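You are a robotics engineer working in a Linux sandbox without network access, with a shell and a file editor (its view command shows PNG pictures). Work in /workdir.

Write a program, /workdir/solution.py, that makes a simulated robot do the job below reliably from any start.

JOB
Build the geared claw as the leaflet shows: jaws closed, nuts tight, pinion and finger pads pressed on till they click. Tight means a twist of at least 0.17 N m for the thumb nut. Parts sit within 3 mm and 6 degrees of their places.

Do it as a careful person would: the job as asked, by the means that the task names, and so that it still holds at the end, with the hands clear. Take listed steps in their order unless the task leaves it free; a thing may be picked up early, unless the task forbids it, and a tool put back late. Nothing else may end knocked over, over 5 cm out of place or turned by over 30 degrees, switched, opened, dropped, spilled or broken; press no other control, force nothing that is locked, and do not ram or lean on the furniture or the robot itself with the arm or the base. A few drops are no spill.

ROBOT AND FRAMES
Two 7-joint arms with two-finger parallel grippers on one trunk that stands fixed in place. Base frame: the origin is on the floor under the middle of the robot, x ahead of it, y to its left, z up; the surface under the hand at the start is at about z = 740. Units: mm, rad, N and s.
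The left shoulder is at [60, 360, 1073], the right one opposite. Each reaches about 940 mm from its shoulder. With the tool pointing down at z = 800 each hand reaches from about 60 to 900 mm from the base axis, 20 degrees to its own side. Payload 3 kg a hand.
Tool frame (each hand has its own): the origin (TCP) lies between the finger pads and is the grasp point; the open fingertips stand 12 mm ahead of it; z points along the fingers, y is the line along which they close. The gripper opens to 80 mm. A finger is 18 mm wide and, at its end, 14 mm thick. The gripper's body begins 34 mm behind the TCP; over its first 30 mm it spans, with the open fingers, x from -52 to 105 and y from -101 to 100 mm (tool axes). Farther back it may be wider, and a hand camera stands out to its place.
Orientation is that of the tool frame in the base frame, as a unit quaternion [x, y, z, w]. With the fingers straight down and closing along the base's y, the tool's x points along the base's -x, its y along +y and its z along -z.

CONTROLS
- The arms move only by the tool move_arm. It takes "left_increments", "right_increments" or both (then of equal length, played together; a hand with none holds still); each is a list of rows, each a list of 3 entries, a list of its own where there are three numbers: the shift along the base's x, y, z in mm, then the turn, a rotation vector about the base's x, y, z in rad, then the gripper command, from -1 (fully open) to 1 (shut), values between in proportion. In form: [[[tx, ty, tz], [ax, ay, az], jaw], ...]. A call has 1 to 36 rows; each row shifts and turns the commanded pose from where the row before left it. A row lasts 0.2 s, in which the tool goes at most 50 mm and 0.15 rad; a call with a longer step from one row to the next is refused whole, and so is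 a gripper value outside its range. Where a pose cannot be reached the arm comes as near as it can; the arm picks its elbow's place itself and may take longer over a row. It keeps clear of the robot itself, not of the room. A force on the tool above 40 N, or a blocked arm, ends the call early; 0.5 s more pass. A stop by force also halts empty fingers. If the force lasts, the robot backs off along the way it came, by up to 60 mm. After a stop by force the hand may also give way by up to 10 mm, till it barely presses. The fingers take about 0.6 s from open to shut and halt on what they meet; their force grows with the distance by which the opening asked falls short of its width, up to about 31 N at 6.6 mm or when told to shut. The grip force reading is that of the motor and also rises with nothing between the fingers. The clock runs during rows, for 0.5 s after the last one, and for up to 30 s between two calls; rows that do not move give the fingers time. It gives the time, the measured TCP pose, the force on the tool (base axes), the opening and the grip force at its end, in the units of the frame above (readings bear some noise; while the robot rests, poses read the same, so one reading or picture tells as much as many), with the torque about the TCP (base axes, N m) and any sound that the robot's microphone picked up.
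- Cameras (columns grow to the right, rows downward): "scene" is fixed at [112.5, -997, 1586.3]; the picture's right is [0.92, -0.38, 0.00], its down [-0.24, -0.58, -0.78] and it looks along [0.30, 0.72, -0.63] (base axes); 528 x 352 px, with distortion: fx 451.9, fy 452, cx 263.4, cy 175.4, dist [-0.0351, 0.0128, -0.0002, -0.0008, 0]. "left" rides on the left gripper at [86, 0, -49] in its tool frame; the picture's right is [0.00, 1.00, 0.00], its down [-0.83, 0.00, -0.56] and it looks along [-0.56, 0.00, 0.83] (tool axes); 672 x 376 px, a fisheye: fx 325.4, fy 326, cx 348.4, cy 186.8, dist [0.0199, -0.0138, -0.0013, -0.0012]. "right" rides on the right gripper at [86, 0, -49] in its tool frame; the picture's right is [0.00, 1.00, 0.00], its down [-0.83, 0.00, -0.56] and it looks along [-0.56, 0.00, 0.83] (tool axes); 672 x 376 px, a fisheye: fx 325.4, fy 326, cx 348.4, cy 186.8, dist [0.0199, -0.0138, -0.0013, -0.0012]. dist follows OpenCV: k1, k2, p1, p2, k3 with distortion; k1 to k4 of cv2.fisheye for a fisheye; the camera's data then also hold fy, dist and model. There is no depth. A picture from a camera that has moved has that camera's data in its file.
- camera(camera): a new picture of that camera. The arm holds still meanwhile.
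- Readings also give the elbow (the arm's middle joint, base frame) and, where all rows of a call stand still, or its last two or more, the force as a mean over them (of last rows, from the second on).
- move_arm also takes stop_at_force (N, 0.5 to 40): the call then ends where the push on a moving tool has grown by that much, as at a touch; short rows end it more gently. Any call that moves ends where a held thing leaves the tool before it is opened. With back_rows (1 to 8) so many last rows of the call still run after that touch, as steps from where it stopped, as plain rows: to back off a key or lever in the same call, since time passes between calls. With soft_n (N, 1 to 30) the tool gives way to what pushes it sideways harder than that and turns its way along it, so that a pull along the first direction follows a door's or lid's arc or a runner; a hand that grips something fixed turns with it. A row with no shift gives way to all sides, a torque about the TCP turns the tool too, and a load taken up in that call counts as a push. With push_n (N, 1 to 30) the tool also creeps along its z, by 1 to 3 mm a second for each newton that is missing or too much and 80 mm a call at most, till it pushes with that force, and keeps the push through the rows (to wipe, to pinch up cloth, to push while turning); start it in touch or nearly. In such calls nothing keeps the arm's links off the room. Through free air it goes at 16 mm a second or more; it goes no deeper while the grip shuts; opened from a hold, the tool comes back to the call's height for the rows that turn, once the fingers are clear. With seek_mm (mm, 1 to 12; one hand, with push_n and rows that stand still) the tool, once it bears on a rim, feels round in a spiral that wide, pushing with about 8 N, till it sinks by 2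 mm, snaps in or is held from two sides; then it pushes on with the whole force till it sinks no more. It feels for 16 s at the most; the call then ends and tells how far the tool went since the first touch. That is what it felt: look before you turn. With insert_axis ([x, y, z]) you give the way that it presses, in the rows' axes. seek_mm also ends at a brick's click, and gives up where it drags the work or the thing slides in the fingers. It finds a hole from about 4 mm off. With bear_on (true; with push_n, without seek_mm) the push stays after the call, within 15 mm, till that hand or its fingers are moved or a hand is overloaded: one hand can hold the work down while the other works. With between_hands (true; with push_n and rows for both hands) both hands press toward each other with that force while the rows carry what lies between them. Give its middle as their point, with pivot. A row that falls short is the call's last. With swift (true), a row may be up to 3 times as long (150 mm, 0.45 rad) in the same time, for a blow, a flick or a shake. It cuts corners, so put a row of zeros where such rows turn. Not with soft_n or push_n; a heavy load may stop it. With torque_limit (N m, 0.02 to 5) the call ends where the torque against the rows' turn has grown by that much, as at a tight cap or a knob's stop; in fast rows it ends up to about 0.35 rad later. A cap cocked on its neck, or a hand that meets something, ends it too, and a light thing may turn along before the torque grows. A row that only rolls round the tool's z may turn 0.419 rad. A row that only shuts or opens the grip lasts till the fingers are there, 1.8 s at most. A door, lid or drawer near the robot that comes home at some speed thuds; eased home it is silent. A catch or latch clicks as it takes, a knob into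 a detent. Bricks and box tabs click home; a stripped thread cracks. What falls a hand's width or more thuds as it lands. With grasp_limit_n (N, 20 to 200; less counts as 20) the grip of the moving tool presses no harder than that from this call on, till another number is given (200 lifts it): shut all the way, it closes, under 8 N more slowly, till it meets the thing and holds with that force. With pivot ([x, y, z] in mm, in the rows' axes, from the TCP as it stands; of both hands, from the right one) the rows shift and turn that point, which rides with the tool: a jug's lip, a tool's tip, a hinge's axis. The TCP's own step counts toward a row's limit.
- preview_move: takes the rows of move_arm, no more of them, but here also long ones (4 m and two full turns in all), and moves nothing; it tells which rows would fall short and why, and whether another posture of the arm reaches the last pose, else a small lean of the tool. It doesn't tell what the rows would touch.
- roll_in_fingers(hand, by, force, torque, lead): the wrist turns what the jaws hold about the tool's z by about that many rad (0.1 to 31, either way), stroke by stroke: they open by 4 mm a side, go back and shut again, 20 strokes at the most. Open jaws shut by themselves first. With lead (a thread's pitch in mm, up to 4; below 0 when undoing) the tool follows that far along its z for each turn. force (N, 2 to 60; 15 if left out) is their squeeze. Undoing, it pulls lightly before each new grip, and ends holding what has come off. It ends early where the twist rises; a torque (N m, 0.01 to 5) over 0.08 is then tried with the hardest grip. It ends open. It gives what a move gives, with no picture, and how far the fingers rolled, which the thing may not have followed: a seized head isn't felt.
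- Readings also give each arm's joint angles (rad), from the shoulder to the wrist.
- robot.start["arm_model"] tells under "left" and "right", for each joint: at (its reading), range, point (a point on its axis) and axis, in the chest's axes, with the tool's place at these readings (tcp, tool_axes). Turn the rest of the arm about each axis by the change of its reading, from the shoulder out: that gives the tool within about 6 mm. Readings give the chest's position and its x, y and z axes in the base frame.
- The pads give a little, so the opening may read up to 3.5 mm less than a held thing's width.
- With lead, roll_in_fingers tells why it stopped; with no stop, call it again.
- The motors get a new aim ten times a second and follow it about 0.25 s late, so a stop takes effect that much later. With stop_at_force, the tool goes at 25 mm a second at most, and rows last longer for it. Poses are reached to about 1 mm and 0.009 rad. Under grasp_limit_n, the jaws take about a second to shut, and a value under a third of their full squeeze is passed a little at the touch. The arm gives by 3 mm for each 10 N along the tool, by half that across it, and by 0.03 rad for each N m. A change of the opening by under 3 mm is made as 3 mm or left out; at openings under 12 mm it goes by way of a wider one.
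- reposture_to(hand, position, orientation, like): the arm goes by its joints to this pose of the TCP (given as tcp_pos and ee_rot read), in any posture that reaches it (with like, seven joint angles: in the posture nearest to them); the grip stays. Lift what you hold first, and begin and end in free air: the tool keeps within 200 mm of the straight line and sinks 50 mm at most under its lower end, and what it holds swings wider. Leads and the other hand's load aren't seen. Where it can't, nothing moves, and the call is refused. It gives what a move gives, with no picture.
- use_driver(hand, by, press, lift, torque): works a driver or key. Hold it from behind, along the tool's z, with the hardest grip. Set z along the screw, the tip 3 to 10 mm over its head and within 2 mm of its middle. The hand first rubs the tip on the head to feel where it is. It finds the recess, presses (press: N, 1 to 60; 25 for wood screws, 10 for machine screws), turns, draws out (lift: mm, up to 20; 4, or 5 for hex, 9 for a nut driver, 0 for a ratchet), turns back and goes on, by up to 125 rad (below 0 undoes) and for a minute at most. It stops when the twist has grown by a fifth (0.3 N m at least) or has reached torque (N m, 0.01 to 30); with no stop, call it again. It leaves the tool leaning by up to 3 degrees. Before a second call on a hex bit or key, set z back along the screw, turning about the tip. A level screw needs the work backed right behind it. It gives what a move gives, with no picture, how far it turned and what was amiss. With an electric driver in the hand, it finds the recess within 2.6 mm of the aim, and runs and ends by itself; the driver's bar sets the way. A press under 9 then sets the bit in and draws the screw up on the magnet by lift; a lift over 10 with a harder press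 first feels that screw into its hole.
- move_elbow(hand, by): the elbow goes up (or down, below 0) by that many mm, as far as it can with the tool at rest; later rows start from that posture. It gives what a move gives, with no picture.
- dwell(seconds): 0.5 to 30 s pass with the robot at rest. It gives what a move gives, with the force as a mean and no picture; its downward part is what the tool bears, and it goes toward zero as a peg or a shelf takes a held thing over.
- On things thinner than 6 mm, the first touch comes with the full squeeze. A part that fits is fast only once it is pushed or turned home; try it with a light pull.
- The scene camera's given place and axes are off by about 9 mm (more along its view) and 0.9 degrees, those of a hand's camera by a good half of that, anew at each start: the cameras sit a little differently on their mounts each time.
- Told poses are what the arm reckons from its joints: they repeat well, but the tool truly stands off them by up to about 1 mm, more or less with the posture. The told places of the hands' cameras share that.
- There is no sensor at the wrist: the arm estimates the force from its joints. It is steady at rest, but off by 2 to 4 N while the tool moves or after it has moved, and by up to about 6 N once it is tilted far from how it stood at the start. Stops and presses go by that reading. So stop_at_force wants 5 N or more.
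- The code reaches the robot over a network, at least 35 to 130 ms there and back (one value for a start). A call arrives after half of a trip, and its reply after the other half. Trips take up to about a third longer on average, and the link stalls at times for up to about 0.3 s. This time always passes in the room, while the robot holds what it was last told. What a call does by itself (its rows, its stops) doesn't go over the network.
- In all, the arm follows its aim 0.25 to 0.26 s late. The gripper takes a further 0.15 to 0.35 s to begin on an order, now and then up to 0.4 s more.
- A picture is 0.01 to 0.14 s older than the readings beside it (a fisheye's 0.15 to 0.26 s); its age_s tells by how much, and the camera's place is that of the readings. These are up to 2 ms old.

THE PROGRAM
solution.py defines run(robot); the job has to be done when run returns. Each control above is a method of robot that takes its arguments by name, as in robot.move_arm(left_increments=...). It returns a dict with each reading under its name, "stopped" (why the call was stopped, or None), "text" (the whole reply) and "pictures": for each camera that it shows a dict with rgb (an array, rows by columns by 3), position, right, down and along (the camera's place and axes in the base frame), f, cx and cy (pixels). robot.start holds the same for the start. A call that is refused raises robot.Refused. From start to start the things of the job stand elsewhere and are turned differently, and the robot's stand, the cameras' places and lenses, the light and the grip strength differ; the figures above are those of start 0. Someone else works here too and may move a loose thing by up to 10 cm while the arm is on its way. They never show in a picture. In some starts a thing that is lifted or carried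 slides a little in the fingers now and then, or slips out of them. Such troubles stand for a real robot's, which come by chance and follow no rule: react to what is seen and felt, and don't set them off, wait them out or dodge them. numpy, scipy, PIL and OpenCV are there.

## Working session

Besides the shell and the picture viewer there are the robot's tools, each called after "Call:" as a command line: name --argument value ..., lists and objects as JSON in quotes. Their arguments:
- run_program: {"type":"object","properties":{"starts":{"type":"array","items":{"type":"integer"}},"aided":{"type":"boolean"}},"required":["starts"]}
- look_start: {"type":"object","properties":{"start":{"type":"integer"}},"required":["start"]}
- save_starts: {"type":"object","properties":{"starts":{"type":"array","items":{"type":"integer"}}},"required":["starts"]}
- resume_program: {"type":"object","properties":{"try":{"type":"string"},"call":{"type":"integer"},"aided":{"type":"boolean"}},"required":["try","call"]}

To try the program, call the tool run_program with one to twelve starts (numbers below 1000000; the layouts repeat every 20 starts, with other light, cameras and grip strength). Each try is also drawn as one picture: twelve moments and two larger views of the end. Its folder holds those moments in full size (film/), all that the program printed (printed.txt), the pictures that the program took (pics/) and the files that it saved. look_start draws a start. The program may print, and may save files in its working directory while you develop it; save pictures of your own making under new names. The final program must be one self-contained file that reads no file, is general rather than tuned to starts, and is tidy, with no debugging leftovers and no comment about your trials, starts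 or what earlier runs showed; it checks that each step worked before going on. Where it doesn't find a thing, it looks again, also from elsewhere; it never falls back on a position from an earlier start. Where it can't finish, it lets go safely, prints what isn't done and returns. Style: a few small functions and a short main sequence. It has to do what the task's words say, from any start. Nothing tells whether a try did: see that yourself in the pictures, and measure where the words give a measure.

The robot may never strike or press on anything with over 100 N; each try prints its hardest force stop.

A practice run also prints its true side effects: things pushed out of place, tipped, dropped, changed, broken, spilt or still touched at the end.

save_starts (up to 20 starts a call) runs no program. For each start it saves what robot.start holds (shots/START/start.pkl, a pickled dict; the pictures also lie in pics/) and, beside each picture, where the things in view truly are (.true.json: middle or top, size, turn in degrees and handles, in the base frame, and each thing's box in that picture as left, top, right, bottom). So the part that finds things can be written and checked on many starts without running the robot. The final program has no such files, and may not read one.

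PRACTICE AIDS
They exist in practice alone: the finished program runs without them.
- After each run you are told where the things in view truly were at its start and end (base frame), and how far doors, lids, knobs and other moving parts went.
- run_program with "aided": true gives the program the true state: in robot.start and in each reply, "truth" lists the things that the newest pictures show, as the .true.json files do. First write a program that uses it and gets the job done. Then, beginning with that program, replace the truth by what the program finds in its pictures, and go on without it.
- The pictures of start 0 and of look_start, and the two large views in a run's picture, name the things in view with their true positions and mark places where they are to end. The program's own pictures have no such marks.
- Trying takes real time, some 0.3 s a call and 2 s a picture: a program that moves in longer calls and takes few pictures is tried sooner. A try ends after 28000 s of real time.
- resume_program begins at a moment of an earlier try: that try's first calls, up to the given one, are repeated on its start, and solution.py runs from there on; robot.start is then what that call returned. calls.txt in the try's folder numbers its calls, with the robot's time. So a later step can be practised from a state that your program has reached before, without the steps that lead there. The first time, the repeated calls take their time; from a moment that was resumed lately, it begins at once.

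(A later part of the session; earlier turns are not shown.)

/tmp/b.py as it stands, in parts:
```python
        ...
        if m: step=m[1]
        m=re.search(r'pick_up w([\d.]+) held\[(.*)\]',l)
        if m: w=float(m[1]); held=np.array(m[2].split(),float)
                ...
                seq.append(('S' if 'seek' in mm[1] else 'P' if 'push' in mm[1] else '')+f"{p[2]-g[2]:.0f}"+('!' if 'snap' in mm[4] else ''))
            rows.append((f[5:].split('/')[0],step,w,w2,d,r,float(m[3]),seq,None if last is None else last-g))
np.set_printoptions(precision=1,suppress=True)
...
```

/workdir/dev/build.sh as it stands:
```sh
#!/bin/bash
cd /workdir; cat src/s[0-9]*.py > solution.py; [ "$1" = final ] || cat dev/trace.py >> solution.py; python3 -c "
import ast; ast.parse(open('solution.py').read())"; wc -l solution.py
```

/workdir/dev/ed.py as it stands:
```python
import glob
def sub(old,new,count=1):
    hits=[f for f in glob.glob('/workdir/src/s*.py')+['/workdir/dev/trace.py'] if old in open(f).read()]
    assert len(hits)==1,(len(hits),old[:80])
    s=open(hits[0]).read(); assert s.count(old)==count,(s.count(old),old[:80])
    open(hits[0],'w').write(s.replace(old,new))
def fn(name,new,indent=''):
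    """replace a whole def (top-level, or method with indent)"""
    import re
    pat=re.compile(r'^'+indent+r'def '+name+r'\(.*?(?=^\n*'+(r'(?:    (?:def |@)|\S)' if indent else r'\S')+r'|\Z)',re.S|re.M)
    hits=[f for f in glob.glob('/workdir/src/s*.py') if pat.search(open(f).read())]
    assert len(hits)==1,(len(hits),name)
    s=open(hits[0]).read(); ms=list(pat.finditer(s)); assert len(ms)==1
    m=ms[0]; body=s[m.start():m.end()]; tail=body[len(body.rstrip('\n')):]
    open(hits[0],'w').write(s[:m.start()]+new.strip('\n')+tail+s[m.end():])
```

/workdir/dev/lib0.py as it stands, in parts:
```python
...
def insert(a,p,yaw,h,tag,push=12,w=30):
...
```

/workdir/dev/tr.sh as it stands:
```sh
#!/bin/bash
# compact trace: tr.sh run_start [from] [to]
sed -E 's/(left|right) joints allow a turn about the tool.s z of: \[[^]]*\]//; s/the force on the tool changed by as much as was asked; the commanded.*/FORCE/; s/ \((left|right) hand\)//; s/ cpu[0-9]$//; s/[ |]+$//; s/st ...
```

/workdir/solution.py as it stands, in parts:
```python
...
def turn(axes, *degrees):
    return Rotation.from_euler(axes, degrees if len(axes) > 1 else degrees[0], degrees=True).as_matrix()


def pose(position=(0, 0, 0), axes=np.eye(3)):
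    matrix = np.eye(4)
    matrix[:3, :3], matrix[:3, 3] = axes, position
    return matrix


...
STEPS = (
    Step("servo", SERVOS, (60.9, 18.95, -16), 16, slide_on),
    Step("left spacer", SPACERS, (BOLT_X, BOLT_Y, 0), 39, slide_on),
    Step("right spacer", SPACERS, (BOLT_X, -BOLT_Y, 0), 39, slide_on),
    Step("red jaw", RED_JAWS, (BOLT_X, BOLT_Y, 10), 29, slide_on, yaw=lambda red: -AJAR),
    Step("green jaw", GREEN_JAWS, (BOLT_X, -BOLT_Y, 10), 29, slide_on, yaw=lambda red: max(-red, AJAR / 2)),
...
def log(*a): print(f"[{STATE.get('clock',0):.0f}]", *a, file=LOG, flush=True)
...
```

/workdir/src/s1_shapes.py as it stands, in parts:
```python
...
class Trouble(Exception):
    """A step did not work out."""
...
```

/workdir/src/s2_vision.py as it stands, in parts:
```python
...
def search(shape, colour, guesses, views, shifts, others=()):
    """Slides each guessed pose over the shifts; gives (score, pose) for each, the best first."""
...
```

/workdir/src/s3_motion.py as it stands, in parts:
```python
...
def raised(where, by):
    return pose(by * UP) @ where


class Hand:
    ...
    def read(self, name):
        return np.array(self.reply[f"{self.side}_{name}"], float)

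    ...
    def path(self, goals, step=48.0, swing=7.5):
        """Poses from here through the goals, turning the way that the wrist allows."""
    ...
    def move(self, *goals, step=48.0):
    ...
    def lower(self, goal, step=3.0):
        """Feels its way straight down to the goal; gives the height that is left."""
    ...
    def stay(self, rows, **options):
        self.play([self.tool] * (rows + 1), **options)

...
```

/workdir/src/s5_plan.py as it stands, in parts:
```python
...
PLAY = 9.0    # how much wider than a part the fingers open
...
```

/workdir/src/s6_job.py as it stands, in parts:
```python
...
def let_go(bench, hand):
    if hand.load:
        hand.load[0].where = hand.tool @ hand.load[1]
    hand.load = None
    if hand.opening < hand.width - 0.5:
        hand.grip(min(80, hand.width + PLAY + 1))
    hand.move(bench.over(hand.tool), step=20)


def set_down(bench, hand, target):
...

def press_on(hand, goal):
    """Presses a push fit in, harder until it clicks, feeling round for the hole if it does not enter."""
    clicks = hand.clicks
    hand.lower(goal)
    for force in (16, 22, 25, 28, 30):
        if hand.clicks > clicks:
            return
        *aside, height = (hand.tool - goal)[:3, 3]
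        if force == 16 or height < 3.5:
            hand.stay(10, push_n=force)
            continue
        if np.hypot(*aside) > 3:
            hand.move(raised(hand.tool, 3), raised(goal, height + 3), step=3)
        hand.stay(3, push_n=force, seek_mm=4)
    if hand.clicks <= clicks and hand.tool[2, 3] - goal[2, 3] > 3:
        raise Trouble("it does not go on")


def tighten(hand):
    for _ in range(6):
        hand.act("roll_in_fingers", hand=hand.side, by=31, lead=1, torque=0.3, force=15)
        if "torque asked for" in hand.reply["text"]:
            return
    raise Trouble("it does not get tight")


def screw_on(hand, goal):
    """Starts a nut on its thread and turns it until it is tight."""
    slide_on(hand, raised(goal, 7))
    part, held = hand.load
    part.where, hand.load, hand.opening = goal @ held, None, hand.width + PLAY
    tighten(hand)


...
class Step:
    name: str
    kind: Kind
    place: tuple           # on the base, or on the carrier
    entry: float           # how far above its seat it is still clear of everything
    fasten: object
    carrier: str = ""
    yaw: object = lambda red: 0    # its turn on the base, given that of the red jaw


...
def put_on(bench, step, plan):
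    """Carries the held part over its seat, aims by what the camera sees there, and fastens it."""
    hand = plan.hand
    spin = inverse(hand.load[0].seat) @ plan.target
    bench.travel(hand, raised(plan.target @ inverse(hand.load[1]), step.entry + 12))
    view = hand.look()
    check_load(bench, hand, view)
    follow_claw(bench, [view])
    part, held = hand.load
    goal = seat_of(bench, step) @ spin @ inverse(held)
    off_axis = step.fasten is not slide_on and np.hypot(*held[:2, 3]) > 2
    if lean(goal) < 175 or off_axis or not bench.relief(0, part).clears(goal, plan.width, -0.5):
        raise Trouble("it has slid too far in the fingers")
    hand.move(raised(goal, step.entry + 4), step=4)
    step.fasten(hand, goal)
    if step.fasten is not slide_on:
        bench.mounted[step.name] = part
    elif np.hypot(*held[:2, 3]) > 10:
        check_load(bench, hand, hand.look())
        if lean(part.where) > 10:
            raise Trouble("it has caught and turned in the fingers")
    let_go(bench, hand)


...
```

```bash
cd /workdir && cat > /tmp/c.py <<'E'
import sys; sys.argv=['x','zzz']
src=open('/tmp/b.py').read().split("want=")[0]
src=src.replace("rows.append((f[5:].split('/')[0],","rows.append((f[5:].split('/')[0]+' '+side,").replace("m=re.search(r'pick_up","m=re.search(r'make_plan (.)',l)\n        if m: side=m[1]\n        m=re.search(r'pick_up")
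exec(src)
from collections import defaultdict
for k in ('servo','spacer','jaw','bridge','nut','pinion','pad'):
    D=np.array([r[4] for r in rows if k in r[1]]); print(k,len(D),np.median(D,0).round(2).tolist(),np.percentile(D[:,0],[10,90]).round(2).tolist())
G=defaultdict(list)
for r in rows: G[r[0]].append(r)
for g,R in G.items():
    P=[r for r in R if 'pad' in r[1]]
    if P: print(g,'others',[round(r[4][0],1) for r in R if any(k in r[1] for k in('spacer','nut','pinion'))],'pads',[(round(r[4][0],1),','.join(r[7])) for r in P])
E
python3 /tmp/c.py | sed 's/np.float64//g; s/[()]//g'
```

```text
servo 39 [-0.03, 0.05, -0.08] [-0.65, 0.6]
spacer 75 [0.11, 0.06, -0.15] [-0.4, 0.47]
jaw 81 [0.29, 0.07, -0.28] [-0.03, 0.61]
bridge 34 [0.04, 0.1, -0.22] [-0.19, 0.4]
nut 58 [-0.13, 0.07, -0.11] [-0.49, 0.49]
pinion 31 [-0.29, 0.13, -0.02] [-0.62, 0.08]
pad 58 [-0.36, 0.03, -0.18] [-1.03, 0.33]
028_start141 l others [0.2, -0.6] pads [0.2, '8,6,1,P-1!', -0.3, '0,P-1!']
028_start147 l others [0.0, -0.0] pads [0.3, '1,P-0!']
028_start147 r others [0.2, -0.3, -0.4] pads [-0.2, '10,10,P-1!']
028_start150 l others [-0.4, -0.2, -0.5] pads [-0.8, '9,9,P9,S-1!']
028_start150 r others [0.3, 0.0] pads [-0.7, '9,9,P-1!']
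028_start153 r others [-0.2, -0.3, -0.2, -0.2] pads [0.1, '1,P-0!']
028_start153 l others [0.0, -0.5, -0.3] pads [-1.3, '9,9,P8,S-1!']
028_start155 r others [-0.0, -0.1, -0.1] pads [-0.8, '10,10,P10,S-0!']
028_start155 l others [0.4, -0.2] pads [-1.0, '12,P0,P-1!']
028_start156 l others [0.1, 0.2, -0.2] pads [0.4, '8,1,P-1!', -0.5, '0,P-1!']
029_start146 l others [0.0, -0.4, -0.4] pads [-1.0, '9,9,P8,S-1!', -0.6, '8,1,P-1!']
029_start153 r others [-0.8, -0.2] pads [-0.7, '9,9,P-1!']
029_start153 l others [-0.5, -0.1, 0.4] pads [0.1, '1,P-0!']
029_start157 l others [0.4, 0.3] pads [0.4, '7,1,P-1!', -0.8, '1,P-0!']
029_start160 l others [-0.5, -0.1] pads [0.1, '10,10,P10,S-0!', -0.3, '1,P-1!']
029_start161 l others [-0.1, -0.2] pads [-1.1, '9,0,P-1!', 0.0, '10,10,P9,S0!']
029_start162 l others [0.1, 0.4, -0.4, -0.3] pads [-1.2, '12,P9,S-1!']
029_start162 r others [0.1] pads [-0.2, '0,P-1!']
029_start163 l others [-0.1] pads [0.2, '10,1,P0!', 0.2, '13,P-1!']
029_start164 r others [-0.7, -0.4] pads [-0.7, '0,P0,P-1!']
029_start164 l others [0.3, 0.0, 0.5] pads [-0.3, '1,P-0!']
030_start165 l others [-0.2] pads [-1.4, '9,8,P8,S-2!']
030_start165 r others [-0.4, -0.1, -0.0, 0.2] pads [-0.1, '10,10,P1,P0!']
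030_start166 l others [0.3, -0.4, -0.8] pads [-0.8, '9,9,P0,P-1!', -0.4, '0,P-1!']
030_start167 l others [0.1, -0.7] pads [0.4, '9,9,P-0!']
030_start167 r others [-0.2, -0.2, -0.3] pads [0.4, '13,P-1!']
030_start168 l others [0.5, 0.0, -0.2, 0.2] pads [0.3, '9,1,P-1!']
030_start168 r others [-0.6] pads [0.9, '1,P-1!']
030_start169 l others [-0.0, -0.3] pads [-0.9, '9,9,P9,S-2!']
030_start169 r others [-0.0, -0.1, 0.3] pads [-0.9, '8,0,P-1!']
030_start172 l others [0.5, -0.3] pads [-0.4, '10,9,P-0!']
030_start172 r others [-0.1, 0.7, -0.0] pads [-1.0, '9,9,P9,S-1!']
030_start174 l others [0.5, 0.0] pads [-0.8, '8,1,P-1!']
030_start174 r others [-0.1, 0.3, -0.3] pads [-0.0, '10,10,P0!']
030_start178 l others [0.3, 0.1, 0.2] pads [0.0, '9,9,P9,S-0!', -1.0, '9,9,P-1!']
030_start179 l others [0.0, 0.1] pads [0.3, '9,9,P-0!', 0.2, '10,10,P8,S-1!']
032_start157 l others [] pads [-0.2, '9,1,P-0!', -1.0, '1,P-1!']
032_start161 l others [-0.4] pads [-1.0, '9,9,P8,S-2!', -0.8, '1,P0,P-1!']
032_start167 r others [-0.4, -0.3, -0.3] pads [-1.0, '0,P-1!', -0.3, '1,P-0!']
032_start169 l others [0.5, -0.4] pads [-1.1, '8,1,P0,P-1!']
032_start169 r others [-0.6, 0.4, 0.0] pads [-0.4, '13,P-1!']
032_start172 l others [0.3, 0.2] pads [0.0, '1,P-1!', 1.2, '11,11,P9,S1,P-0,P-0,P-1']
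032_start178 l others [1.3, -0.4, -0.2, 0.8] pads [-0.5, '8,1,P-0!', 0.0, '1,P0!']
```

```bash
cd /workdir && cat src/s2_vision.py
```

```text
# ---------------------------------------------------------------- seeing

MOUNT = pose([86, 0, -49], turn("zy", 90, -34.12))    # a hand camera in its tool frame
BOARD_COLOUR = np.array([180.0, 153.0, 107.0])
COLOURS = {                                           # ranges of hue, saturation and value
    "white": ((-999, 999), (-9, 0.2), (95, 999)),
    "black": ((-999, 999), (-9, 0.45), (-99, 55)),
    "blue": ((-150, -110), (0.45, 9), (30, 999)),
    "red": ((-20, 11), (0.45, 9), (50, 999)),
    "green": ((95, 175), (0.25, 9), (35, 999)),
    "brass": ((33, 70), (0.66, 9), (45, 999)),
    "orange": ((29.5, 41), (0.49, 0.72), (85, 999)),
}


class Lens:
    """What is learnt about one hand camera: how it sits on its mount, and its white balance."""

    def __init__(self):
        self.skew, self.gain = np.eye(4), np.ones(3)


class View:
    """One fisheye picture of a hand camera."""

    def __init__(self, picture, tcp, opening, lens):
        self.rgb, self.lens = picture["rgb"].astype(np.float32), lens
        self.focal = np.array([picture["f"], picture["fy"]])
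        self.centre = np.array([picture["cx"], picture["cy"]])
        self.warp = [*picture["dist"][3::-1], 1.0]
        axes = Rotation.from_matrix(np.array([picture[way] for way in ("right", "down", "along")]).T)
        self.tool = pose(tcp, axes.as_matrix() @ MOUNT[:3, :3].T)
        self.opening = opening
        self.prepare()

    def prepare(self):
        """Works out what depends on the lens; to be repeated when that is known better."""
        self.free = self.clear_of_fingers()
        self.ridges = self.edge_field()
        self.last_colour = {}

    @property
    def camera(self):
        return self.tool @ MOUNT @ self.lens.skew

    @property
    def eye(self):
        return self.camera[:3, 3]

    def project(self, points, skew=np.eye(4)):
        local = apply(inverse(self.camera @ skew), points)
        radius = np.hypot(local[..., 0], local[..., 1]) + 1e-9
        angle = np.arctan2(radius, local[..., 2])
        bent = angle * np.polyval(self.warp, np.minimum(angle, 1.3) ** 2)
        return self.centre + self.focal * local[..., :2] * (bent / radius)[..., None]

    def onto(self, pixels, z):
        """Where the rays through these pixels meet the level plane at height z."""
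        flat = (np.asarray(pixels, float) - self.centre) / self.focal
        bent = angle = np.linalg.norm(flat, axis=-1, keepdims=True) + 1e-9
        for _ in range(5):
            angle = bent / np.polyval(self.warp, angle ** 2)
        rays = np.concatenate([flat * np.sin(angle) / bent, np.cos(angle)], -1) @ self.camera[:3, :3].T
        return self.eye + rays * (z - self.eye[2]) / np.minimum(rays[..., 2:], -0.01)

    def clear_of_fingers(self):
        free = np.zeros(self.rgb.shape[:2], np.uint8)
        cv2.circle(free, tuple(int(c) for c in self.centre), 315, 1, -1)
        free[:4] = free[-4:] = free[:, -4:] = 0
        for ranges in finger_boxes(self.opening + 1):
            hull = cv2.convexHull(self.project(apply(self.tool, grid(*ranges))).astype(np.int32))
            cv2.fillConvexPoly(free, hull, 0)
        return cv2.erode(free, np.ones((5, 5), np.uint8)).astype(np.float32)

    def edge_field(self):
        """Per pixel the doubled angle of the edge there, as a vector of length up to one."""
        smooth = cv2.GaussianBlur(np.sqrt(self.rgb + 10) * 22, None, 0.8)
        dx, dy = (cv2.Sobel(smooth, -1, k, 1 - k, scale=1 / 8) for k in (1, 0))
        xx, yy, xy = (dx * dx).sum(2), (dy * dy).sum(2), (dx * dy).sum(2)
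        return np.dstack([xx - yy, 2 * xy]) * (self.free / (xx + yy + 60))[..., None]

    def colour(self, name):
        """Per pixel, from 0 to 1, how much it has this colour."""
        if name not in self.last_colour:
            balanced = cv2.GaussianBlur(self.rgb, None, 0.7) * self.lens.gain.astype(np.float32)
            hsv = cv2.cvtColor(balanced, cv2.COLOR_RGB2HSV)
            hsv[..., 0] = wrap(hsv[..., 0])
            low, high = np.array(COLOURS[name], np.float32).T
            inside = np.minimum(hsv - low, high - hsv) / np.float32([4, 0.1, 20])
            self.last_colour = {name: np.clip(inside.min(2) + 0.5, 0, 1) * self.free}
        return self.last_colour[name]

    def sample(self, image, pixels):
        pixels = np.asarray(pixels, np.float32)
        flat = np.atleast_3d(pixels.reshape(-1, *pixels.shape[-2:]))
        values = cv2.remap(image, flat[..., 0], flat[..., 1], cv2.INTER_LINEAR)
        return values.reshape(pixels.shape[:-1] + image.shape[2:])

    def shows(self, points):
        return self.sample(self.free, self.project(np.atleast_2d(points))) > 0.99

    def trace(self, shape, where, others=()):
        """A shape's edges as they would show: own points, pixels, outward normals, outline flags."""
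        edges, outline = shape.seen_from(apply(inverse(where), self.eye))
        points = apply(where, edges[:, 0])
        shown = self.shows(points)
        for other, at in others:
            shown &= ~other.hides(apply(inverse(at), points), apply(inverse(at), self.eye))
        edges, pixels = edges[shown], self.project(points[shown])
        along, out = (self.project(apply(where, edges[:, 0] + 0.2 * way)) - pixels
                      for way in (edges[:, 1], edges[:, 2] + edges[:, 3]))
        normals = along[:, ::-1] * [1, -1] / (np.linalg.norm(along, axis=1)[:, None] + 1e-9)
        normals *= np.where((normals * out).sum(1) < 0, -1, 1)[:, None]
        return edges[:, 0], pixels, normals, outline[shown]

    def nearest_edges(self, pixels, normals, reach):
        """How far along each normal the picture's edge lies, and whether there is one."""
        steps = np.arange(-reach - 1, reach + 1.01, 0.25)
        lines = pixels[:, None] + steps[:, None] * normals[:, None]
        profile = sum(self.sample(self.rgb, lines + k * normals[:, None, ::-1] * [1, -1]) for k in (-1, 0, 1)) / 3
        slope, steps = np.linalg.norm(profile[:, 6:] - profile[:, :-6], axis=2), steps[4:-4]
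        before, here, after = slope[:, :-2], slope[:, 1:-1], slope[:, 2:]
        peaks = np.where((here >= before) & (here >= after), here, 0)
        best = np.arange(len(pixels)), np.argmax(peaks ** 0.7 * np.exp(-(steps / reach) ** 2), 1)
        bend = np.minimum(before[best] - 2 * here[best] + after[best], -1e-6)
        return steps[best[1]] + 0.125 * (before[best] - after[best]) / bend, peaks[best] > 10


def doubled(normals):
    return np.c_[normals[:, 0] ** 2 - normals[:, 1] ** 2, 2 * normals[:, 0] * normals[:, 1]]


def support(shape, where, views, others=()):
    """How well the pictures bear out each edge sample of a shape at this pose, from -1 to 1."""
    scores = [np.zeros(0)]
    for view in views:
        _, pixels, normals, _ = view.trace(shape, where, others)
        if len(pixels):
            scores.append((view.sample(view.ridges, pixels) * doubled(normals)).sum(1))
    return np.concatenate(scores)


def fit(shape, where, views, slack, others=(), pivot=None, reaches=(3, 2, 1.5), lens_slack=(0,) * 6):
    """Moves a pose until the shape's edges lie on the pictures' edges.

    slack is how far the pose may be off along and about the pivot's axes; with lens_slack the
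    camera's seat on its mount is corrected as well.
    """
    slack = np.r_[slack, lens_slack].astype(float)
    loose, pivot = slack > 0, pose(apply(where, shape.middle)) if pivot is None else pivot

    def changed(values):
        change = np.zeros(12)
        change[loose] = values * slack[loose]
        return pivot @ nudge(change[:6]) @ inverse(pivot) @ where, nudge(change[6:])

    def misses(values):
        moved, skew = changed(values)
        return np.concatenate([((view.project(apply(moved, points), skew) - pixels) * normals).sum(1)
                               for view, points, pixels, normals in pairs] + [np.zeros(0)])

    values, lens, seat = np.zeros(loose.sum()), views[0].lens, views[0].lens.skew
    for reach in reaches:
        pairs = []
        for view in views:
            points, pixels, normals, _ = view.trace(shape, changed(values)[0], others)
            if len(points):
                offsets, found = view.nearest_edges(pixels, normals, reach)
                pairs.append((view, points[found], (pixels + offsets[:, None] * normals)[found], normals[found]))
        lens.skew = seat
        values = robust_step(misses, values, reach / 4)
        lens.skew = seat @ changed(values)[1]
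    return changed(values)[0]


def robust_step(misses, values, scale):
    """One Gauss-Newton step that discounts misses beyond the scale and keeps the values small."""
    errors, unit = misses(values), np.eye(len(values))
    slopes = np.array([(misses(values + 0.01 * way) - errors) / 0.01 for way in unit])
    step, weights = 0 * values, 1 / (1 + (errors / scale / 3) ** 2)
    for _ in range(8):
        step = -np.linalg.solve(slopes * weights @ slopes.T + 0.5 * unit, slopes * weights @ errors + 0.5 * values)
        weights = 1 / (1 + ((errors + step @ slopes) / scale) ** 2)
    return values + step


def search(shape, colour, guesses, views, shifts, others=()):
    """Slides each guessed pose over the shifts; gives (score, pose) for each, the best first."""
    scores = np.zeros((len(guesses), len(shifts)))
    middle = apply(guesses[0], shape.middle)
    for view in views:
        zoom = min(1.0, float(np.linalg.norm(view.eye - middle) / view.focal[0]))
        field = cv2.GaussianBlur(np.dstack([view.ridges, view.colour(colour)]), None, 0.8 / zoom)
        field = cv2.warpAffine(field / zoom ** 0.5, zoom * np.eye(2, 3), field.shape[1::-1])
        moves = zoom * (view.project(middle + shifts) - view.project(middle))
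        margin = int(np.abs(moves).max()) + 2
        for score, guess in zip(scores, guesses):
            _, pixels, normals, outline = view.trace(shape, guess, others)
            if len(pixels):
                score += view.sample(correlate(field, zoom * pixels, normals, outline, margin), moves + margin)
    best = [(score.max(), pose(shifts[score.argmax()]) @ guess) for score, guess in zip(scores, guesses)]
    return sorted(best, key=lambda entry: -entry[0])


def correlate(field, pixels, normals, outline, margin):
    """The match of traced edges, and of the colour step across the outline, for each pixel shift."""
    corner = np.floor(pixels.min(0)) - 4
    size = (np.ceil(pixels.max(0)) + 5 - corner).astype(int)
    stencil = np.zeros((size[1], size[0], 3), np.float32)
    columns, rows = np.round(pixels - corner).astype(int).T
    np.add.at(stencil[..., :2], (rows, columns), doubled(normals))
    for side in (1, -1):
        columns, rows = np.round(pixels - corner + 2 * side * normals)[outline].astype(int).T
        np.add.at(stencil[..., 2], (rows, columns), -0.5 * side)
    window = cv2.warpAffine(field, np.c_[np.eye(2), margin - corner], tuple(size + 2 * margin))
    return cv2.matchTemplate(window, stencil, cv2.TM_CCORR) - 0.15 * len(pixels)


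def levelled(shape, where):
    """The nearest pose with the part's axis plumb."""
    axis = where[:3, 2] * np.sign(where[2, 2])
    pivot = pose(apply(where, shape.middle))
    return pivot @ nudge(np.r_[0, 0, 0, np.degrees(np.cross(axis, UP))]) @ inverse(pivot) @ where


def overturned(shape, where):
    return where @ pose(shape.middle, turn("y", 180)) @ pose(-shape.middle)


def plainest(kind, where):
    """Of the poses that look alike, the one with its top up and, if round, its y level."""
    if kind.two_faced and where[2, 2] < 0:
        where = overturned(kind.shape, where)
    if not kind.period:
        spin = heading(where[2, :2]) if abs(where[2, 2]) < 0.999 else -heading(where[:, 0]) * where[2, 2]
        where = where @ pose(axes=turn("z", spin))
    return where


def match(shape, where, views, others=()):
    scores = support(shape, where, views, others)
    return scores.sum() / (len(scores) + 5)


def sunk(shape, where, others):
    """The share of a shape that would lie inside the other things."""
    points = apply(where, shape.middle + 0.9 * (shape.skin - shape.middle)) + 2.5 * UP
    return sum(other.contains(apply(inverse(at), points)).mean() for other, at in others)


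def recognise(kind, middle, views, others, reach=12, expected=()):
    """The pose of a part of this kind near a point, however it lies, and how well it matches."""
    def rated(where):
        scores = support(shape, where, views, others) - 2 * sunk(shape, where, others)
        return (scores - 0.3).sum(), scores.sum() / (len(scores) + 5), where

    def settled(where, reaches=(3, 2, 1.5)):
        where = fit(shape, where, views, (3, 3, 3, 12, 12, 12), others, reaches=reaches)
        if abs(wrap(lean(where), 180)) < min(7, 200 / shape.radius):
            where = fit(shape, levelled(shape, where), views, (2, 2, 2, 0, 0, 5), others)
        return rated(where)

    shape, long = kind.shape, kind.shape.radius > 30
    found = [settled(where) for where in expected if long]
    sideways = np.linspace(-reach, reach, 21)
    shifts = grid(sideways, sideways, np.arange(-12, 13, 2))
    for group in kind.ways:
        guesses = [pose(middle - way @ shape.middle, way) for way in group]
        found += [settled(where) for _, where in search(shape, kind.colour, guesses, views, shifts, others)[:2]]
        _, quality, where = max(found, key=lambda entry: entry[0])
        if len(found) > 1 and quality > (0.55 if kind.period else 0.68) and (long or abs(where[2, 2]) > 0.999):
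            break
    if long and quality < 0.55:
        pivot = pose(apply(where, shape.middle))
        found += [settled(pivot @ nudge(change) @ inverse(pivot) @ where, (6, 4, 3, 2, 1.5))
                  for change in grid([0], [0], [0], (0, -10, 10), (0, -10, 10), [0])]
        _, quality, where = max(found, key=lambda entry: entry[0])
    elif not long and abs(where[2, 2]) < 0.999:
        ends = (fit(shape, way, views, (3, 3, 3, 12, 12, 12), others, reaches=(4, 3, 2, 1.5))
                for way in (where, overturned(shape, where)))
        _, quality, where = max(map(rated, ends), key=lambda entry: entry[0])
    return plainest(kind, where), quality


def blobs(view, kind, z):
    """Where the rays to patches of a kind's colour and of about its size meet the height z."""
    mask = cv2.morphologyEx((view.colour(kind.colour) > 0.5).astype(np.uint8), cv2.MORPH_OPEN, np.ones((3, 3)))
    for contour in cv2.findContours(mask, cv2.RETR_LIST, cv2.CHAIN_APPROX_NONE)[0]:
        outline = view.onto(contour[:, 0], z)[:, :2].astype(np.float32)
        centre, sides, _ = cv2.minAreaRect(outline)
        if 0.5 < max(sides) / kind.shape.radius < 3.2 and cv2.contourArea(contour, True) < 0:
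            yield np.r_[centre, z]


def vote(views, marks, places, yaws):
    """For each yaw the place where marks (colour, points, weight) agree best; the best pose first."""
    ranked = []
    for yaw in yaws:
        scores = np.zeros(len(places))
        for view, (colour, points, weight) in product(views, marks):
            pixels = view.project(places[:, None] + points @ turn("z", yaw).T)
            scores += weight * view.sample(view.colour(colour), pixels).mean(1)
        ranked.append((scores.max(), pose(places[scores.argmax()], turn("z", yaw))))
    return [where for _, where in sorted(ranked, key=lambda entry: -entry[0])]
```

```bash
cd /workdir && cat > /tmp/e.py <<'E'
import sys; sys.path.insert(0,'/workdir/dev')
from ed import *
fn('press_on','''def press_on(hand, goal):
    """Presses a push fit in, harder and harder, feeling round if it does not enter; tells if it clicked."""
    clicks = hand.clicks
    hand.lower(goal)
    for force in (16, 22, 25, 28, 30):
        *aside, height = (hand.tool - goal)[:3, 3]
        if hand.clicks > clicks or (height < 3.5 and np.hypot(*aside) > 5):
            break
        if force == 16 or height < 3.5:
            hand.stay(10, push_n=force)
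            continue
        if np.hypot(*aside) > 3:
            hand.move(raised(hand.tool, 3), raised(goal, height + 3), step=3)
        hand.stay(3, push_n=force, seek_mm=4)
    if hand.clicks <= clicks and np.linalg.norm((hand.tool - goal)[:3, 3]) > 4:
        raise Trouble("it does not go on")
    return hand.clicks > clicks
''')
sub('''    """Starts a nut on its thread and turns it until it is tight."""''','''    """Starts a nut on its thread and turns it until it is tight, which it tells."""''')
sub('''hand.width + PLAY
    tighten(hand)
''','''hand.width + PLAY
    tighten(hand)
    return True
''')
sub('''    step.fasten(hand, goal)
    if step.fasten is not slide_on:
''','''    if step.fasten(hand, goal):
''')
sub('''    fasten: object
''','''    fasten: object         # brings it onto its seat from there, and tells if it is known to be fast
''')
E
python3 /tmp/e.py; grep -n "def press_on" -A42 src/s6_job.py | head -60; grep -n "step.fasten(hand" -B3 -A9 src/s6_job.py
```

```text
110:def press_on(hand, goal):
111-    """Presses a push fit in, harder and harder, feeling round if it does not enter; tells if it clicked."""
112-    clicks = hand.clicks
113-    hand.lower(goal)
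114-    for force in (16, 22, 25, 28, 30):
115-        *aside, height = (hand.tool - goal)[:3, 3]
116-        if hand.clicks > clicks or (height < 3.5 and np.hypot(*aside) > 5):
117-            break
118-        if force == 16 or height < 3.5:
119-            hand.stay(10, push_n=force)
120-            continue
121-        if np.hypot(*aside) > 3:
122-            hand.move(raised(hand.tool, 3), raised(goal, height + 3), step=3)
123-        hand.stay(3, push_n=force, seek_mm=4)
124-    if hand.clicks <= clicks and np.linalg.norm((hand.tool - goal)[:3, 3]) > 4:
125-        raise Trouble("it does not go on")
126-    return hand.clicks > clicks
127-
128-
129-def tighten(hand):
130-    for _ in range(6):
131-        hand.act("roll_in_fingers", hand=hand.side, by=31, lead=1, torque=0.3, force=15)
132-        if "torque asked for" in hand.reply["text"]:
133-            return
134-    raise Trouble("it does not get tight")
135-
136-
137-def screw_on(hand, goal):
138-    """Starts a nut on its thread and turns it until it is tight, which it tells."""
139-    slide_on(hand, raised(goal, 7))
140-    part, held = hand.load
141-    part.where, hand.load, hand.opening = goal @ held, None, hand.width + PLAY
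142-    tighten(hand)
143-    return True
144-
145-
146-@dataclass
147-class Step:
148-    name: str
149-    kind: Kind
150-    place: tuple           # on the base, or on the carrier
151-    entry: float           # how far above its seat it is still clear of everything
152-    fasten: object         # brings it onto its seat from there, and tells if it is known to be fast
216-    if lean(goal) < 175 or off_axis or not bench.relief(0, part).clears(goal, plan.width, -0.5):
217-        raise Trouble("it has slid too far in the fingers")
218-    hand.move(raised(goal, step.entry + 4), step=4)
219:    if step.fasten(hand, goal):
220-        bench.mounted[step.name] = part
221-    elif np.hypot(*held[:2, 3]) > 10:
222-        check_load(bench, hand, hand.look())
223-        if lean(part.where) > 10:
224-            raise Trouble("it has caught and turned in the fingers")
225-    let_go(bench, hand)
226-
227-
228-def misfit(bench, step, part, views):
```

```bash
cd /workdir && cat > dev/inject3.py <<'E'


# ======== development: practise recovery from a badly aimed push fit ========
DICE = np.random.default_rng(os.getpid() + int(time.time()))
def spoil(step):
    f = step.fasten
    def g(hand, goal):
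        if step.name not in STATE.setdefault('spoilt', set()):
            STATE['spoilt'].add(step.name); a = DICE.uniform(0, 360); d = turn('z', a)[:, 0] * DICE.uniform(2, 4.5)
            goal = pose(d) @ goal; log('SPOILT', d); hand.move(raised(goal, step.entry + 7), step=4)
        return f(hand, goal)
    return g
_press = press_on
def press_on(hand, goal):
    return SPOIL[STATE['step']](hand, goal)
SPOIL = {s.name: spoil(s) for s in STEPS if s.fasten is _press}
for s in STEPS:
    if s.fasten is _press: s.fasten = press_on
E
python3 - <<'E'
import re
p='/workdir/dev/inject3.py'; s=open(p).read()
E
dev/build.sh; cat dev/inject3.py >> solution.py; python3 -c "
import ast;ast.parse(open('/workdir/solution.py').read())"
```

```text
1674 solution.py
```

Call:
run_program --starts '[180,181,182,183]'

```text
start 180: the program ran to its end; ended at 1271 s after 377 calls; force stops 0; side effects: none; picture: runs/033_start180/film.png
truly, at the start (base frame, mm): micro servo middle [508.0, 9.0, 770.0], turned 103.0 degrees; bridge plate middle [355.0, -340.0, 765.0], turned -90.0 degrees; red jaw middle [496.0, 70.0, 771.0], turned -90.0 degrees; nylon spacer middle [305.0, 36.0, 759.0], turned -141.0 degrees; green jaw middle [496.0, -310.0, 771.0], turned -90.0 degrees; nylon spacer middle [354.0, 170.0, 759.0], turned -56.0 degrees; white pinion middle [540.0, -230.0, 764.0], turned -90.0 degrees; thumb nut middle [264.0, -208.0, 746.0], turned 109.0 degrees; finger pad middle [429.0, 17.0, 761.0], turned -142.0 degrees; thumb nut middle [311.0, -100.0, 760.0], turned 11.0 degrees; finger pad middle [390.0, -5.0, 761.0], turned 90.0 degrees; claw base middle [470.0, -120.0, 786.0], turned -90.0 degrees; claw project board middle [440.0, -120.0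, 751.0], turned -90.0 degrees; geared claw leaflet middle [775.0, -108.0, 873.0], turned -73.0 degrees
truly, at the end (base frame, mm): bridge plate middle [487.0, -121.0, 801.0], turned -90.0 degrees; red jaw middle [454.0, -97.0, 798.0], turned -90.0 degrees; green jaw middle [454.0, -144.0, 798.0], turned -91.0 degrees; white pinion middle [531.0, -96.0, 798.0], turned -151.0 degrees; thumb nut middle [488.0, -145.0, 811.0], turned 114.0 degrees; finger pad middle [402.0, -128.0, 805.0], turned -111.0 degrees; thumb nut middle [488.0, -97.0, 811.0], turned 17.0 degrees; finger pad middle [402.0, -111.0, 805.0], turned 119.0 degrees
left spacer: the spacer has moved
The claw is built.

start 181: the program ran to its end; ended at 1628 s after 466 calls; force stops 2, the hardest at 40 N; side effects: none; picture: runs/033_start181/film.png
truly, at the start (base frame, mm): micro servo middle [675.0, 138.0, 770.0], turned -19.0 degrees; bridge plate middle [455.0, -190.0, 765.0], turned -90.0 degrees; red jaw middle [596.0, 220.0, 771.0], turned -90.0 degrees; nylon spacer middle [512.0, 256.0, 759.0], turned 175.0 degrees; green jaw middle [596.0, -160.0, 771.0], turned -90.0 degrees; nylon spacer middle [381.0, -23.0, 759.0], turned 0.0 degrees; white pinion middle [444.0, 62.0, 764.0], turned 36.0 degrees; thumb nut middle [690.0, -155.0, 760.0], turned -144.0 degrees; finger pad middle [545.0, 166.0, 761.0], turned 108.0 degrees; thumb nut middle [698.0, -107.0, 760.0], turned 29.0 degrees; finger pad middle [499.0, 134.0, 761.0], turned -2.0 degrees; claw base middle [570.0, 30.0, 786.0], turned -90.0 degrees; claw project board middle [540.0, 30.0, 751.0], turned -90.0 degrees; geared claw leaflet middle [869.0, 63.0, 873.0], turned -87.0 degrees; purple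 t-shirt middle [1018.0, -300.0, 1085.0], its own corners (two of the hem, then the upper outer ends) [[1069.0, -311.0, 1052.0], [1063.0, -274.0, 1051.0], [991.0, -241.0, 1051.0], [1024.0, -411.0, 1057.0]], the middle of its top edge [970.0, -313.0, 1051.0], 17% lying open
truly, at the end (base frame, mm): bridge plate middle [589.0, 30.0, 801.0], turned -89.0 degrees; red jaw middle [557.0, 66.0, 798.0], turned -111.0 degrees; green jaw middle [558.0, -6.0, 798.0], turned -68.0 degrees; white pinion middle [632.0, 55.0, 798.0], turned 122.0 degrees; thumb nut middle [589.0, 6.0, 811.0], turned -140.0 degrees; finger pad middle [503.0, 70.0, 805.0], turned 77.0 degrees; thumb nut middle [589.0, 54.0, 811.0], turned 8.0 degrees; finger pad middle [504.0, -11.0, 805.0], turned 85.0 degrees
pinion: it does not go on
red finger pad: it does not go on
Not finished: the jaws do not close fully. Not fitted: nothing.

start 182: the program ran to its end; ended at 1677 s after 508 calls; force stops 0; side effects: none; picture: runs/033_start182/film.png
truly, at the start (base frame, mm): micro servo middle [495.0, 149.0, 770.0], turned -101.0 degrees; bridge plate middle [355.0, -190.0, 765.0], turned -90.0 degrees; red jaw middle [496.0, 220.0, 771.0], turned -90.0 degrees; nylon spacer middle [403.0, 276.0, 759.0], turned 69.0 degrees; green jaw middle [496.0, -160.0, 771.0], turned -90.0 degrees; nylon spacer middle [524.0, 272.0, 759.0], turned 3.0 degrees; white pinion middle [325.0, -70.0, 764.0], turned -21.0 degrees; thumb nut middle [609.0, -144.0, 751.0], turned -179.0 degrees; finger pad middle [460.0, 145.0, 761.0], turned 90.0 degrees; thumb nut middle [441.0, -232.0, 760.0], turned -175.0 degrees; finger pad middle [390.0, 145.0, 761.0], turned 90.0 degrees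; geared claw leaflet middle [769.0, -26.0, 873.0], turned -101.0 degrees; purple t-shirt middle [918.0, -300.0, 1085.0], its own corners (two of the hem, then the upper outer ends) [[969.0, -311.0, 1052.0], [963.0, -274.0, 1051.0], [891.0, -241.0, 1051.0], [924.0, -412.0, 1057.0]], the middle of its top edge [869.0, -313.0, 1051.0], 17% lying open; orange t-shirt middle [912.0, 451.0, 1085.0], its own corners (two of the hem, then the upper outer ends) [[885.0, 493.0, 1051.0], [922.0, 454.0, 1051.0], [888.0, 342.0, 1051.0], [878.0, 420.0, 1051.0]], the middle of its top edge [897.0, 429.0, 1120.0], 16% lying open; claw base middle [470.0, 30.0, 786.0], turned -90.0 degrees; claw project board middle [440.0, 30.0, 751.0], turned -90.0 degrees
truly, at the end (base frame, mm): micro servo middle [531.0, 48.0, 778.0], turned -90.0 degrees; bridge plate middle [488.0, 29.0, 801.0], turned -90.0 degrees; red jaw middle [454.0, 53.0, 798.0], turned -90.0 degrees; green jaw middle [454.0, 6.0, 798.0], turned -90.0 degrees; white pinion middle [531.0, 53.0, 798.0], turned 59.0 degrees; thumb nut middle [488.0, 54.0, 811.0], turned -154.0 degrees; finger pad middle [402.0, 39.0, 805.0], turned 60.0 degrees; thumb nut middle [488.0, 6.0, 811.0], turned -111.0 degrees; finger pad middle [402.0, 20.0, 805.0], turned 102.0 degrees
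green jaw: it does not sit right
red finger pad: the finger pad has moved
green finger pad: it does not go on
The claw is built.

start 183: the program ran to its end; ended at 1529 s after 427 calls; force stops 0; side effects: none; picture: runs/033_start183/film.png
truly, at the start (base frame, mm): micro servo middle [781.0, 12.0, 770.0], turned 90.0 degrees; bridge plate middle [555.0, -240.0, 765.0], turned -90.0 degrees; red jaw middle [696.0, 170.0, 771.0], turned -90.0 degrees; nylon spacer middle [457.0, -9.0, 745.0], turned 39.0 degrees; green jaw middle [696.0, -210.0, 771.0], turned -90.0 degrees; nylon spacer middle [554.0, 320.0, 745.0], turned 172.0 degrees; white pinion middle [740.0, -130.0, 764.0], turned -90.0 degrees; thumb nut middle [466.0, -146.0, 752.0], turned -94.0 degrees; finger pad middle [660.0, 95.0, 761.0], turned 90.0 degrees; thumb nut middle [470.0, -207.0, 750.0], turned -96.0 degrees; finger pad middle [696.0, 101.0, 761.0], turned -167.0 degrees; claw base middle [670.0, -20.0, 786.0], turned -90.0 degrees; claw project board middle [640.0, -20.0, 751.0], turned -90.0 degrees
truly, at the end (base frame, mm): micro servo middle [731.0, -2.0, 778.0], turned -89.0 degrees; bridge plate middle [688.0, -21.0, 801.0], turned -90.0 degrees; red jaw middle [655.0, 3.0, 798.0], turned -90.0 degrees; green jaw middle [655.0, -45.0, 798.0], turned -91.0 degrees; white pinion middle [731.0, 3.0, 798.0], turned 179.0 degrees; thumb nut middle [688.0, 3.0, 811.0], turned 147.0 degrees; finger pad middle [603.0, -12.0, 805.0], turned 95.0 degrees; thumb nut middle [689.0, -45.0, 811.0], turned -19.0 degrees; finger pad middle [603.0, -29.0, 805.0], turned -168.0 degrees
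pinion: the pinion has moved
The claw is built.
```

```bash
cd /workdir && W=230 dev/tr.sh 033_start181 1150 | cut -c1-230 | tail -100
```

```text
[1166] survey pin(410.5,-89.0,754.2|y9.8,l0.0) fin(499.7,136.0,753.4|y63.2,l9.0) fin(544.9,166.4,753.2|y-0.0,l0.0) leaflet(770.9,50.2,740.8|y4.5,l27.0) cpu17
[1166] ===== pinion 1 call 297
[1197] examine 2 views (410.6,-88.6,753.6|y9.7,l0.0) q0.62 fill0.84
[1207] make_plan left seats=True pick(410.6,-88.6,775.6|[-95. 0. -0.]) e0.08 place(630.6,55.1,810.7|[-15. -0. 0.]) e0.40 grip[-0. 0. 7.] lean>0
[1217] reach_for refit [ 0.87 -1.6 0.38]
[1222] pick_up w12.9 held[-0.09 0. 21.92]
[1226] check_load d[-0.07 0.43 0.03] rot[ 0. -0.15 0.49] m0.58
[1226] follow_claw (570.8,29.8,778.6|y0.5,l0.0) ser(60.7,18.7,-16.0|y-0.8,l0.0) red(18.8,23.6,10.0|y-3.7,l0.0) gre(18.9,-24.6,10.0|y25.8,l0.0)
[1230] goal (631.2,53.8,810.5|[-9. 0. 0.]) at (631.4,54.1,824.4|[-8. 0. -0.])
[1231] #314 l {'saf': 7} [631.2,53.5,817.7] F [-0.3,2.4,0.2] w 12.6 stopped in row 5: FORCE
[1233] #315 l {'saf': 7} [631.3,53.5,816.1] F [2.1,2.5,-0.2] w 12.6 stopped in row 3: FORCE
[1234] #316 l {'saf': 7} [631.3,53.9,816.1] F [1.2,1.7,-0.3] w 12.6 stopped in row 3: FORCE
[1237] #317 l {'push_n': 16} [631.9,53.6,815.7] F [-3.4,3.0,15.4] w 12.6
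[1242] #318 l {'push_n': 22,'seek_mm': 4} [632.3,53.0,810.3] F [-1.6,1.8,3.7] w 12.6 the left tool went since the first touch: [0.3,-0.5,-5.5] | heard: snap | stopped in row 3: it sank and bears again,or is held from two sides; th
[1256] follow_claw (571.3,29.6,778.9|y0.3,l0.0) ser(60.7,18.6,-16.0|y-0.8,l0.0) red(18.3,24.1,10.0|y-26.0,l0.0) gre(18.5,-24.5,10.0|y25.4,l0.0)
[1256] misfit 0.67
[1256] ===== red finger pad 0 call 324
[1268] examine 2 views (499.6,133.7,754.2|y-0.0,l0.0) q0.72 fill1.00
[1268] make_plan left seats=True pick(499.6,133.7,768.2|[-105. 0. -0.]) e0.27 place(506.1,77.6,812.4|[-75. -0. 0.]) e0.13 grip[0. 0. 7.] lean>0
[1278] reach_for refit [ 0.01 -0.08 0.34]
[1283] pick_up w14.4 held[-0.47 0. 14.25]
[1286] check_load d[-0.87 -0.09 -0.12] rot[0. 0.33 0. ] m0.54
[1286] follow_claw (571.2,30.5,778.9|y0.9,l0.0) ser(60.7,18.5,-16.0|y-0.8,l0.0) red(18.6,24.0,10.0|y-25.8,l0.0) gre(18.5,-24.5,10.0|y25.7,l0.0)
[1290] SPOILT [3.8 1.99 0. ]
[1291] goal (509.1,80.7,812.5|[-74. -0. -0.]) at (508.8,80.4,828.9|[-74. -0. 0.])
[1293] #340 l {'saf': 7} [509.6,80.6,821.4] F [1.2,0.6,1.8] w 14.4 stopped in row 5: FORCE
[1294] #341 l {'saf': 7} [509.2,81.1,821.5] F [-0.2,-0.3,0.5] w 14.4 stopped in row 3: FORCE
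[1297] #342 l {'push_n': 16} [509.7,80.8,821.2] F [-1.2,1.2,14.0] w 14.4
[1314] #343 l {'push_n': 22,'seek_mm': 4} [514.8,88.5,820.0] F [-3.9,2.4,5.2] w 14.4 the left tool went since the first touch: [5.2,7.7,-1.3]
[1320] #345 l {'push_n': 25,'seek_mm': 4} [513.9,82.6,820.3] F [-0.3,3.0,1.1] w 14.4 the left tool went since the first touch: [3.7,1.2,-0.1] | stops so far: 1,the hardest at 40 N | stopped in row 3: the force on the tool passed i
[1329] #347 l {'push_n': 28,'seek_mm': 4} [512.3,77.6,820.3] F [0.4,3.9,1.2] w 14.4 the left tool went since the first touch: [3.2,-2.5,-0.8] | stops so far: 2,the hardest at 40 N | stopped in row 3: the force on the tool passed i
[1337] #349 l {'push_n': 30,'seek_mm': 4} [509.4,84.1,810.3] F [0.9,2.9,1.9] w 14.4 the left tool went since the first touch: [-0.2,4.3,-9.8] | stopped in row 3: it sank and bears again,or is held from two sides; the commanded pos
[1337] TROUBLE it does not go on
[1369] #363 reposture_to r {} [661.2,-53.6,936.7] F [0.1,0.8,-0.6] w 79.5
[1406] survey fin(410.4,11.9,752.7|y0.0,l0.0) fin(545.8,168.0,752.8|y60.2,l7.5) leaflet(770.9,50.2,740.8|y4.5,l27.0)
[1406] ===== red finger pad 1 call 380
[1419] #382 reposture_to l {} [452.1,90.4,994.8] F [0.8,2.6,-0.5] w 79.9
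[1429] examine 2 views (545.7,165.4,753.7|y-0.0,l0.0) q0.72 fill1.00
[1429] make_plan left seats=True pick(545.7,165.4,768.2|[-60. 0. 0.]) e0.15 place(505.6,77.3,812.9|[-89. -0. 0.]) e0.13 grip[ 0. -0. 7.5] lean>0
[1439] reach_for refit [ 0.2 -0.22 0.04]
[1444] pick_up w14.4 held[-0.28 -0. 14.56]
[1447] check_load d[-1.22 0.24 -0.33] rot[-0. 0.42 -0. ] m0.56
[1447] follow_claw (570.6,29.8,779.0|y0.7,l0.0) ser(60.7,18.6,-16.0|y-0.7,l0.0) red(18.6,23.7,10.0|y-20.8,l0.0) gre(18.7,-24.5,10.0|y24.9,l0.0)
[1452] goal (503.3,70.9,812.7|[-89. -0. 0.]) at (503.2,71.2,826.0|[-89. -0. 0.])
[1453] #397 l {'saf': 7} [503.1,71.2,821.1] F [0.8,2.4,0.9] w 16.3 stopped in row 4: FORCE
[1454] #398 l {'saf': 7} [503.4,70.8,821.1] F [0.8,2.8,0.8] w 16.3 stopped in row 3: FORCE
[1457] #399 l {'push_n': 16} [504.8,69.7,820.5] F [-2.0,3.9,15.5] w 16.3
[1462] #400 l {'push_n': 22,'seek_mm': 4} [502.3,68.8,811.2] F [-0.2,1.6,1.9] w 16.3 the left tool went since the first touch: [-2.4,-1.0,-9.6] | heard: snap | stopped in row 3: it sank and bears again,or is held from two sides; t
[1473] follow_claw (570.3,29.8,778.9|y0.7,l0.0) ser(60.7,18.6,-16.0|y-0.7,l0.0) red(18.6,24.1,10.0|y-21.0,l0.0) gre(19.0,-24.2,10.0|y23.8,l0.0)
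[1473] misfit 1.44
[1473] ===== green finger pad 0 call 406
[1486] examine 2 views (411.0,10.6,754.1|y-0.0,l0.0) q0.75 fill1.00
[1486] make_plan left seats=True pick(411.0,10.6,768.6|[-135. 0. -0.]) e0.31 place(505.6,-16.2,812.9|[-74. 0. 0.]) e0.12 grip[-0. 0. 7.5] lean>0
[1497] reach_for refit [ 0.02 -0.17 0.13]
[1502] pick_up w14.1 held[ 0.18 0. 14.31]
[1506] check_load d[-1.04 0.17 -0.19] rot[0. 0.42 0. ] m0.51
[1506] follow_claw (569.5,30.1,779.2|y0.7,l0.0) ser(60.7,18.6,-16.0|y-0.7,l0.0) red(19.2,24.1,10.0|y-20.6,l0.0) gre(19.5,-24.2,10.0|y24.0,l0.0)
[1509] SPOILT [2.3 1.54 0. ]
[1511] goal (507.3,-13.7,812.9|[-74. -0. -0.]) at (508.4,-14.0,829.4|[-74. -0. -0.])
[1512] #422 l {'saf': 7} [506.8,-13.3,821.5] F [0.1,2.4,1.5] w 15.5 stopped in row 5: FORCE
[1514] #423 l {'saf': 7} [507.0,-14.1,821.5] F [0.7,1.6,-0.8] w 15.5 stopped in row 3: FORCE
[1516] #424 l {'push_n': 16} [508.7,-15.0,821.0] F [-2.1,4.0,15.4] w 15.5
[1524] #425 l {'push_n': 22,'seek_mm': 4} [504.3,-12.0,811.5] F [0.3,1.2,1.2] w 15.5 the left tool went since the first touch: [-4.5,3.1,-9.5] | heard: snap | stopped in row 3: it sank and bears again,or is held from two sides; th
[1537] follow_claw (570.9,30.3,779.0|y0.2,l0.0) ser(60.7,18.6,-16.0|y-0.7,l0.0) red(18.8,24.1,10.0|y-20.8,l0.0) gre(19.2,-24.1,10.0|y21.7,l0.0)
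[1537] misfit 1.14
[1551] follow_claw (570.9,30.2,778.9|y0.3,l0.0) ser(60.7,18.7,-16.0|y-0.7,l0.0) red(18.6,24.0,10.0|y-20.9,l0.0) gre(18.9,-24.3,10.0|y21.5,l0.0)
[1560] #437 l {'saf': 7} [504.6,29.9,825.5] F [-1.1,3.2,2.3] w 79.9 stopped in row 7: FORCE
[1561] #438 l {'saf': 7} [504.4,29.9,825.5] F [-0.4,3.1,1.4] w 79.9 stopped in row 3: FORCE
[1572] follow_claw (571.2,30.3,778.7|y0.3,l0.0) ser(60.7,18.8,-16.0|y-0.8,l0.0) red(18.5,23.9,10.0|y-20.9,l0.0) gre(18.8,-24.4,10.0|y21.4,l0.0)
[1579] #445 l {'saf': 7} [503.8,30.2,825.5] F [-0.2,1.4,0.6] w 79.9 stopped in row 6: FORCE
[1581] #446 l {'saf': 7} [504.1,30.1,825.6] F [0.0,1.4,-0.7] w 79.9 stopped in row 3: FORCE
[1592] follow_claw (571.1,30.1,778.8|y0.3,l0.0) ser(60.7,18.8,-16.0|y-0.7,l0.0) red(18.6,23.8,10.0|y-20.9,l0.0) gre(18.8,-24.5,10.0|y21.4,l0.0)
[1599] #453 l {'saf': 7} [504.4,29.4,825.6] F [0.9,1.4,-0.2] w 79.9 stopped in row 6: FORCE
[1600] #454 l {'saf': 7} [504.5,29.5,825.5] F [0.5,2.9,-0.4] w 79.9 stopped in row 3: FORCE
[1612] follow_claw (571.2,30.4,778.8|y0.3,l0.0) ser(60.7,19.0,-16.0|y-1.1,l0.0) red(18.5,23.6,10.0|y-21.1,l0.0) gre(18.7,-24.3,10.0|y21.5,l0.0)
[1619] #461 l {'saf': 7} [504.7,30.3,825.6] F [2.3,1.9,1.4] w 79.9 stopped in row 6: FORCE
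[1620] #462 l {'saf': 7} [504.2,29.3,825.6] F [0.2,2.6,0.8] w 79.9 stopped in row 3: FORCE
[1622] TROUBLE the jaws do not close fully
[1628] cpu 289.92407717 maxrss 269
```

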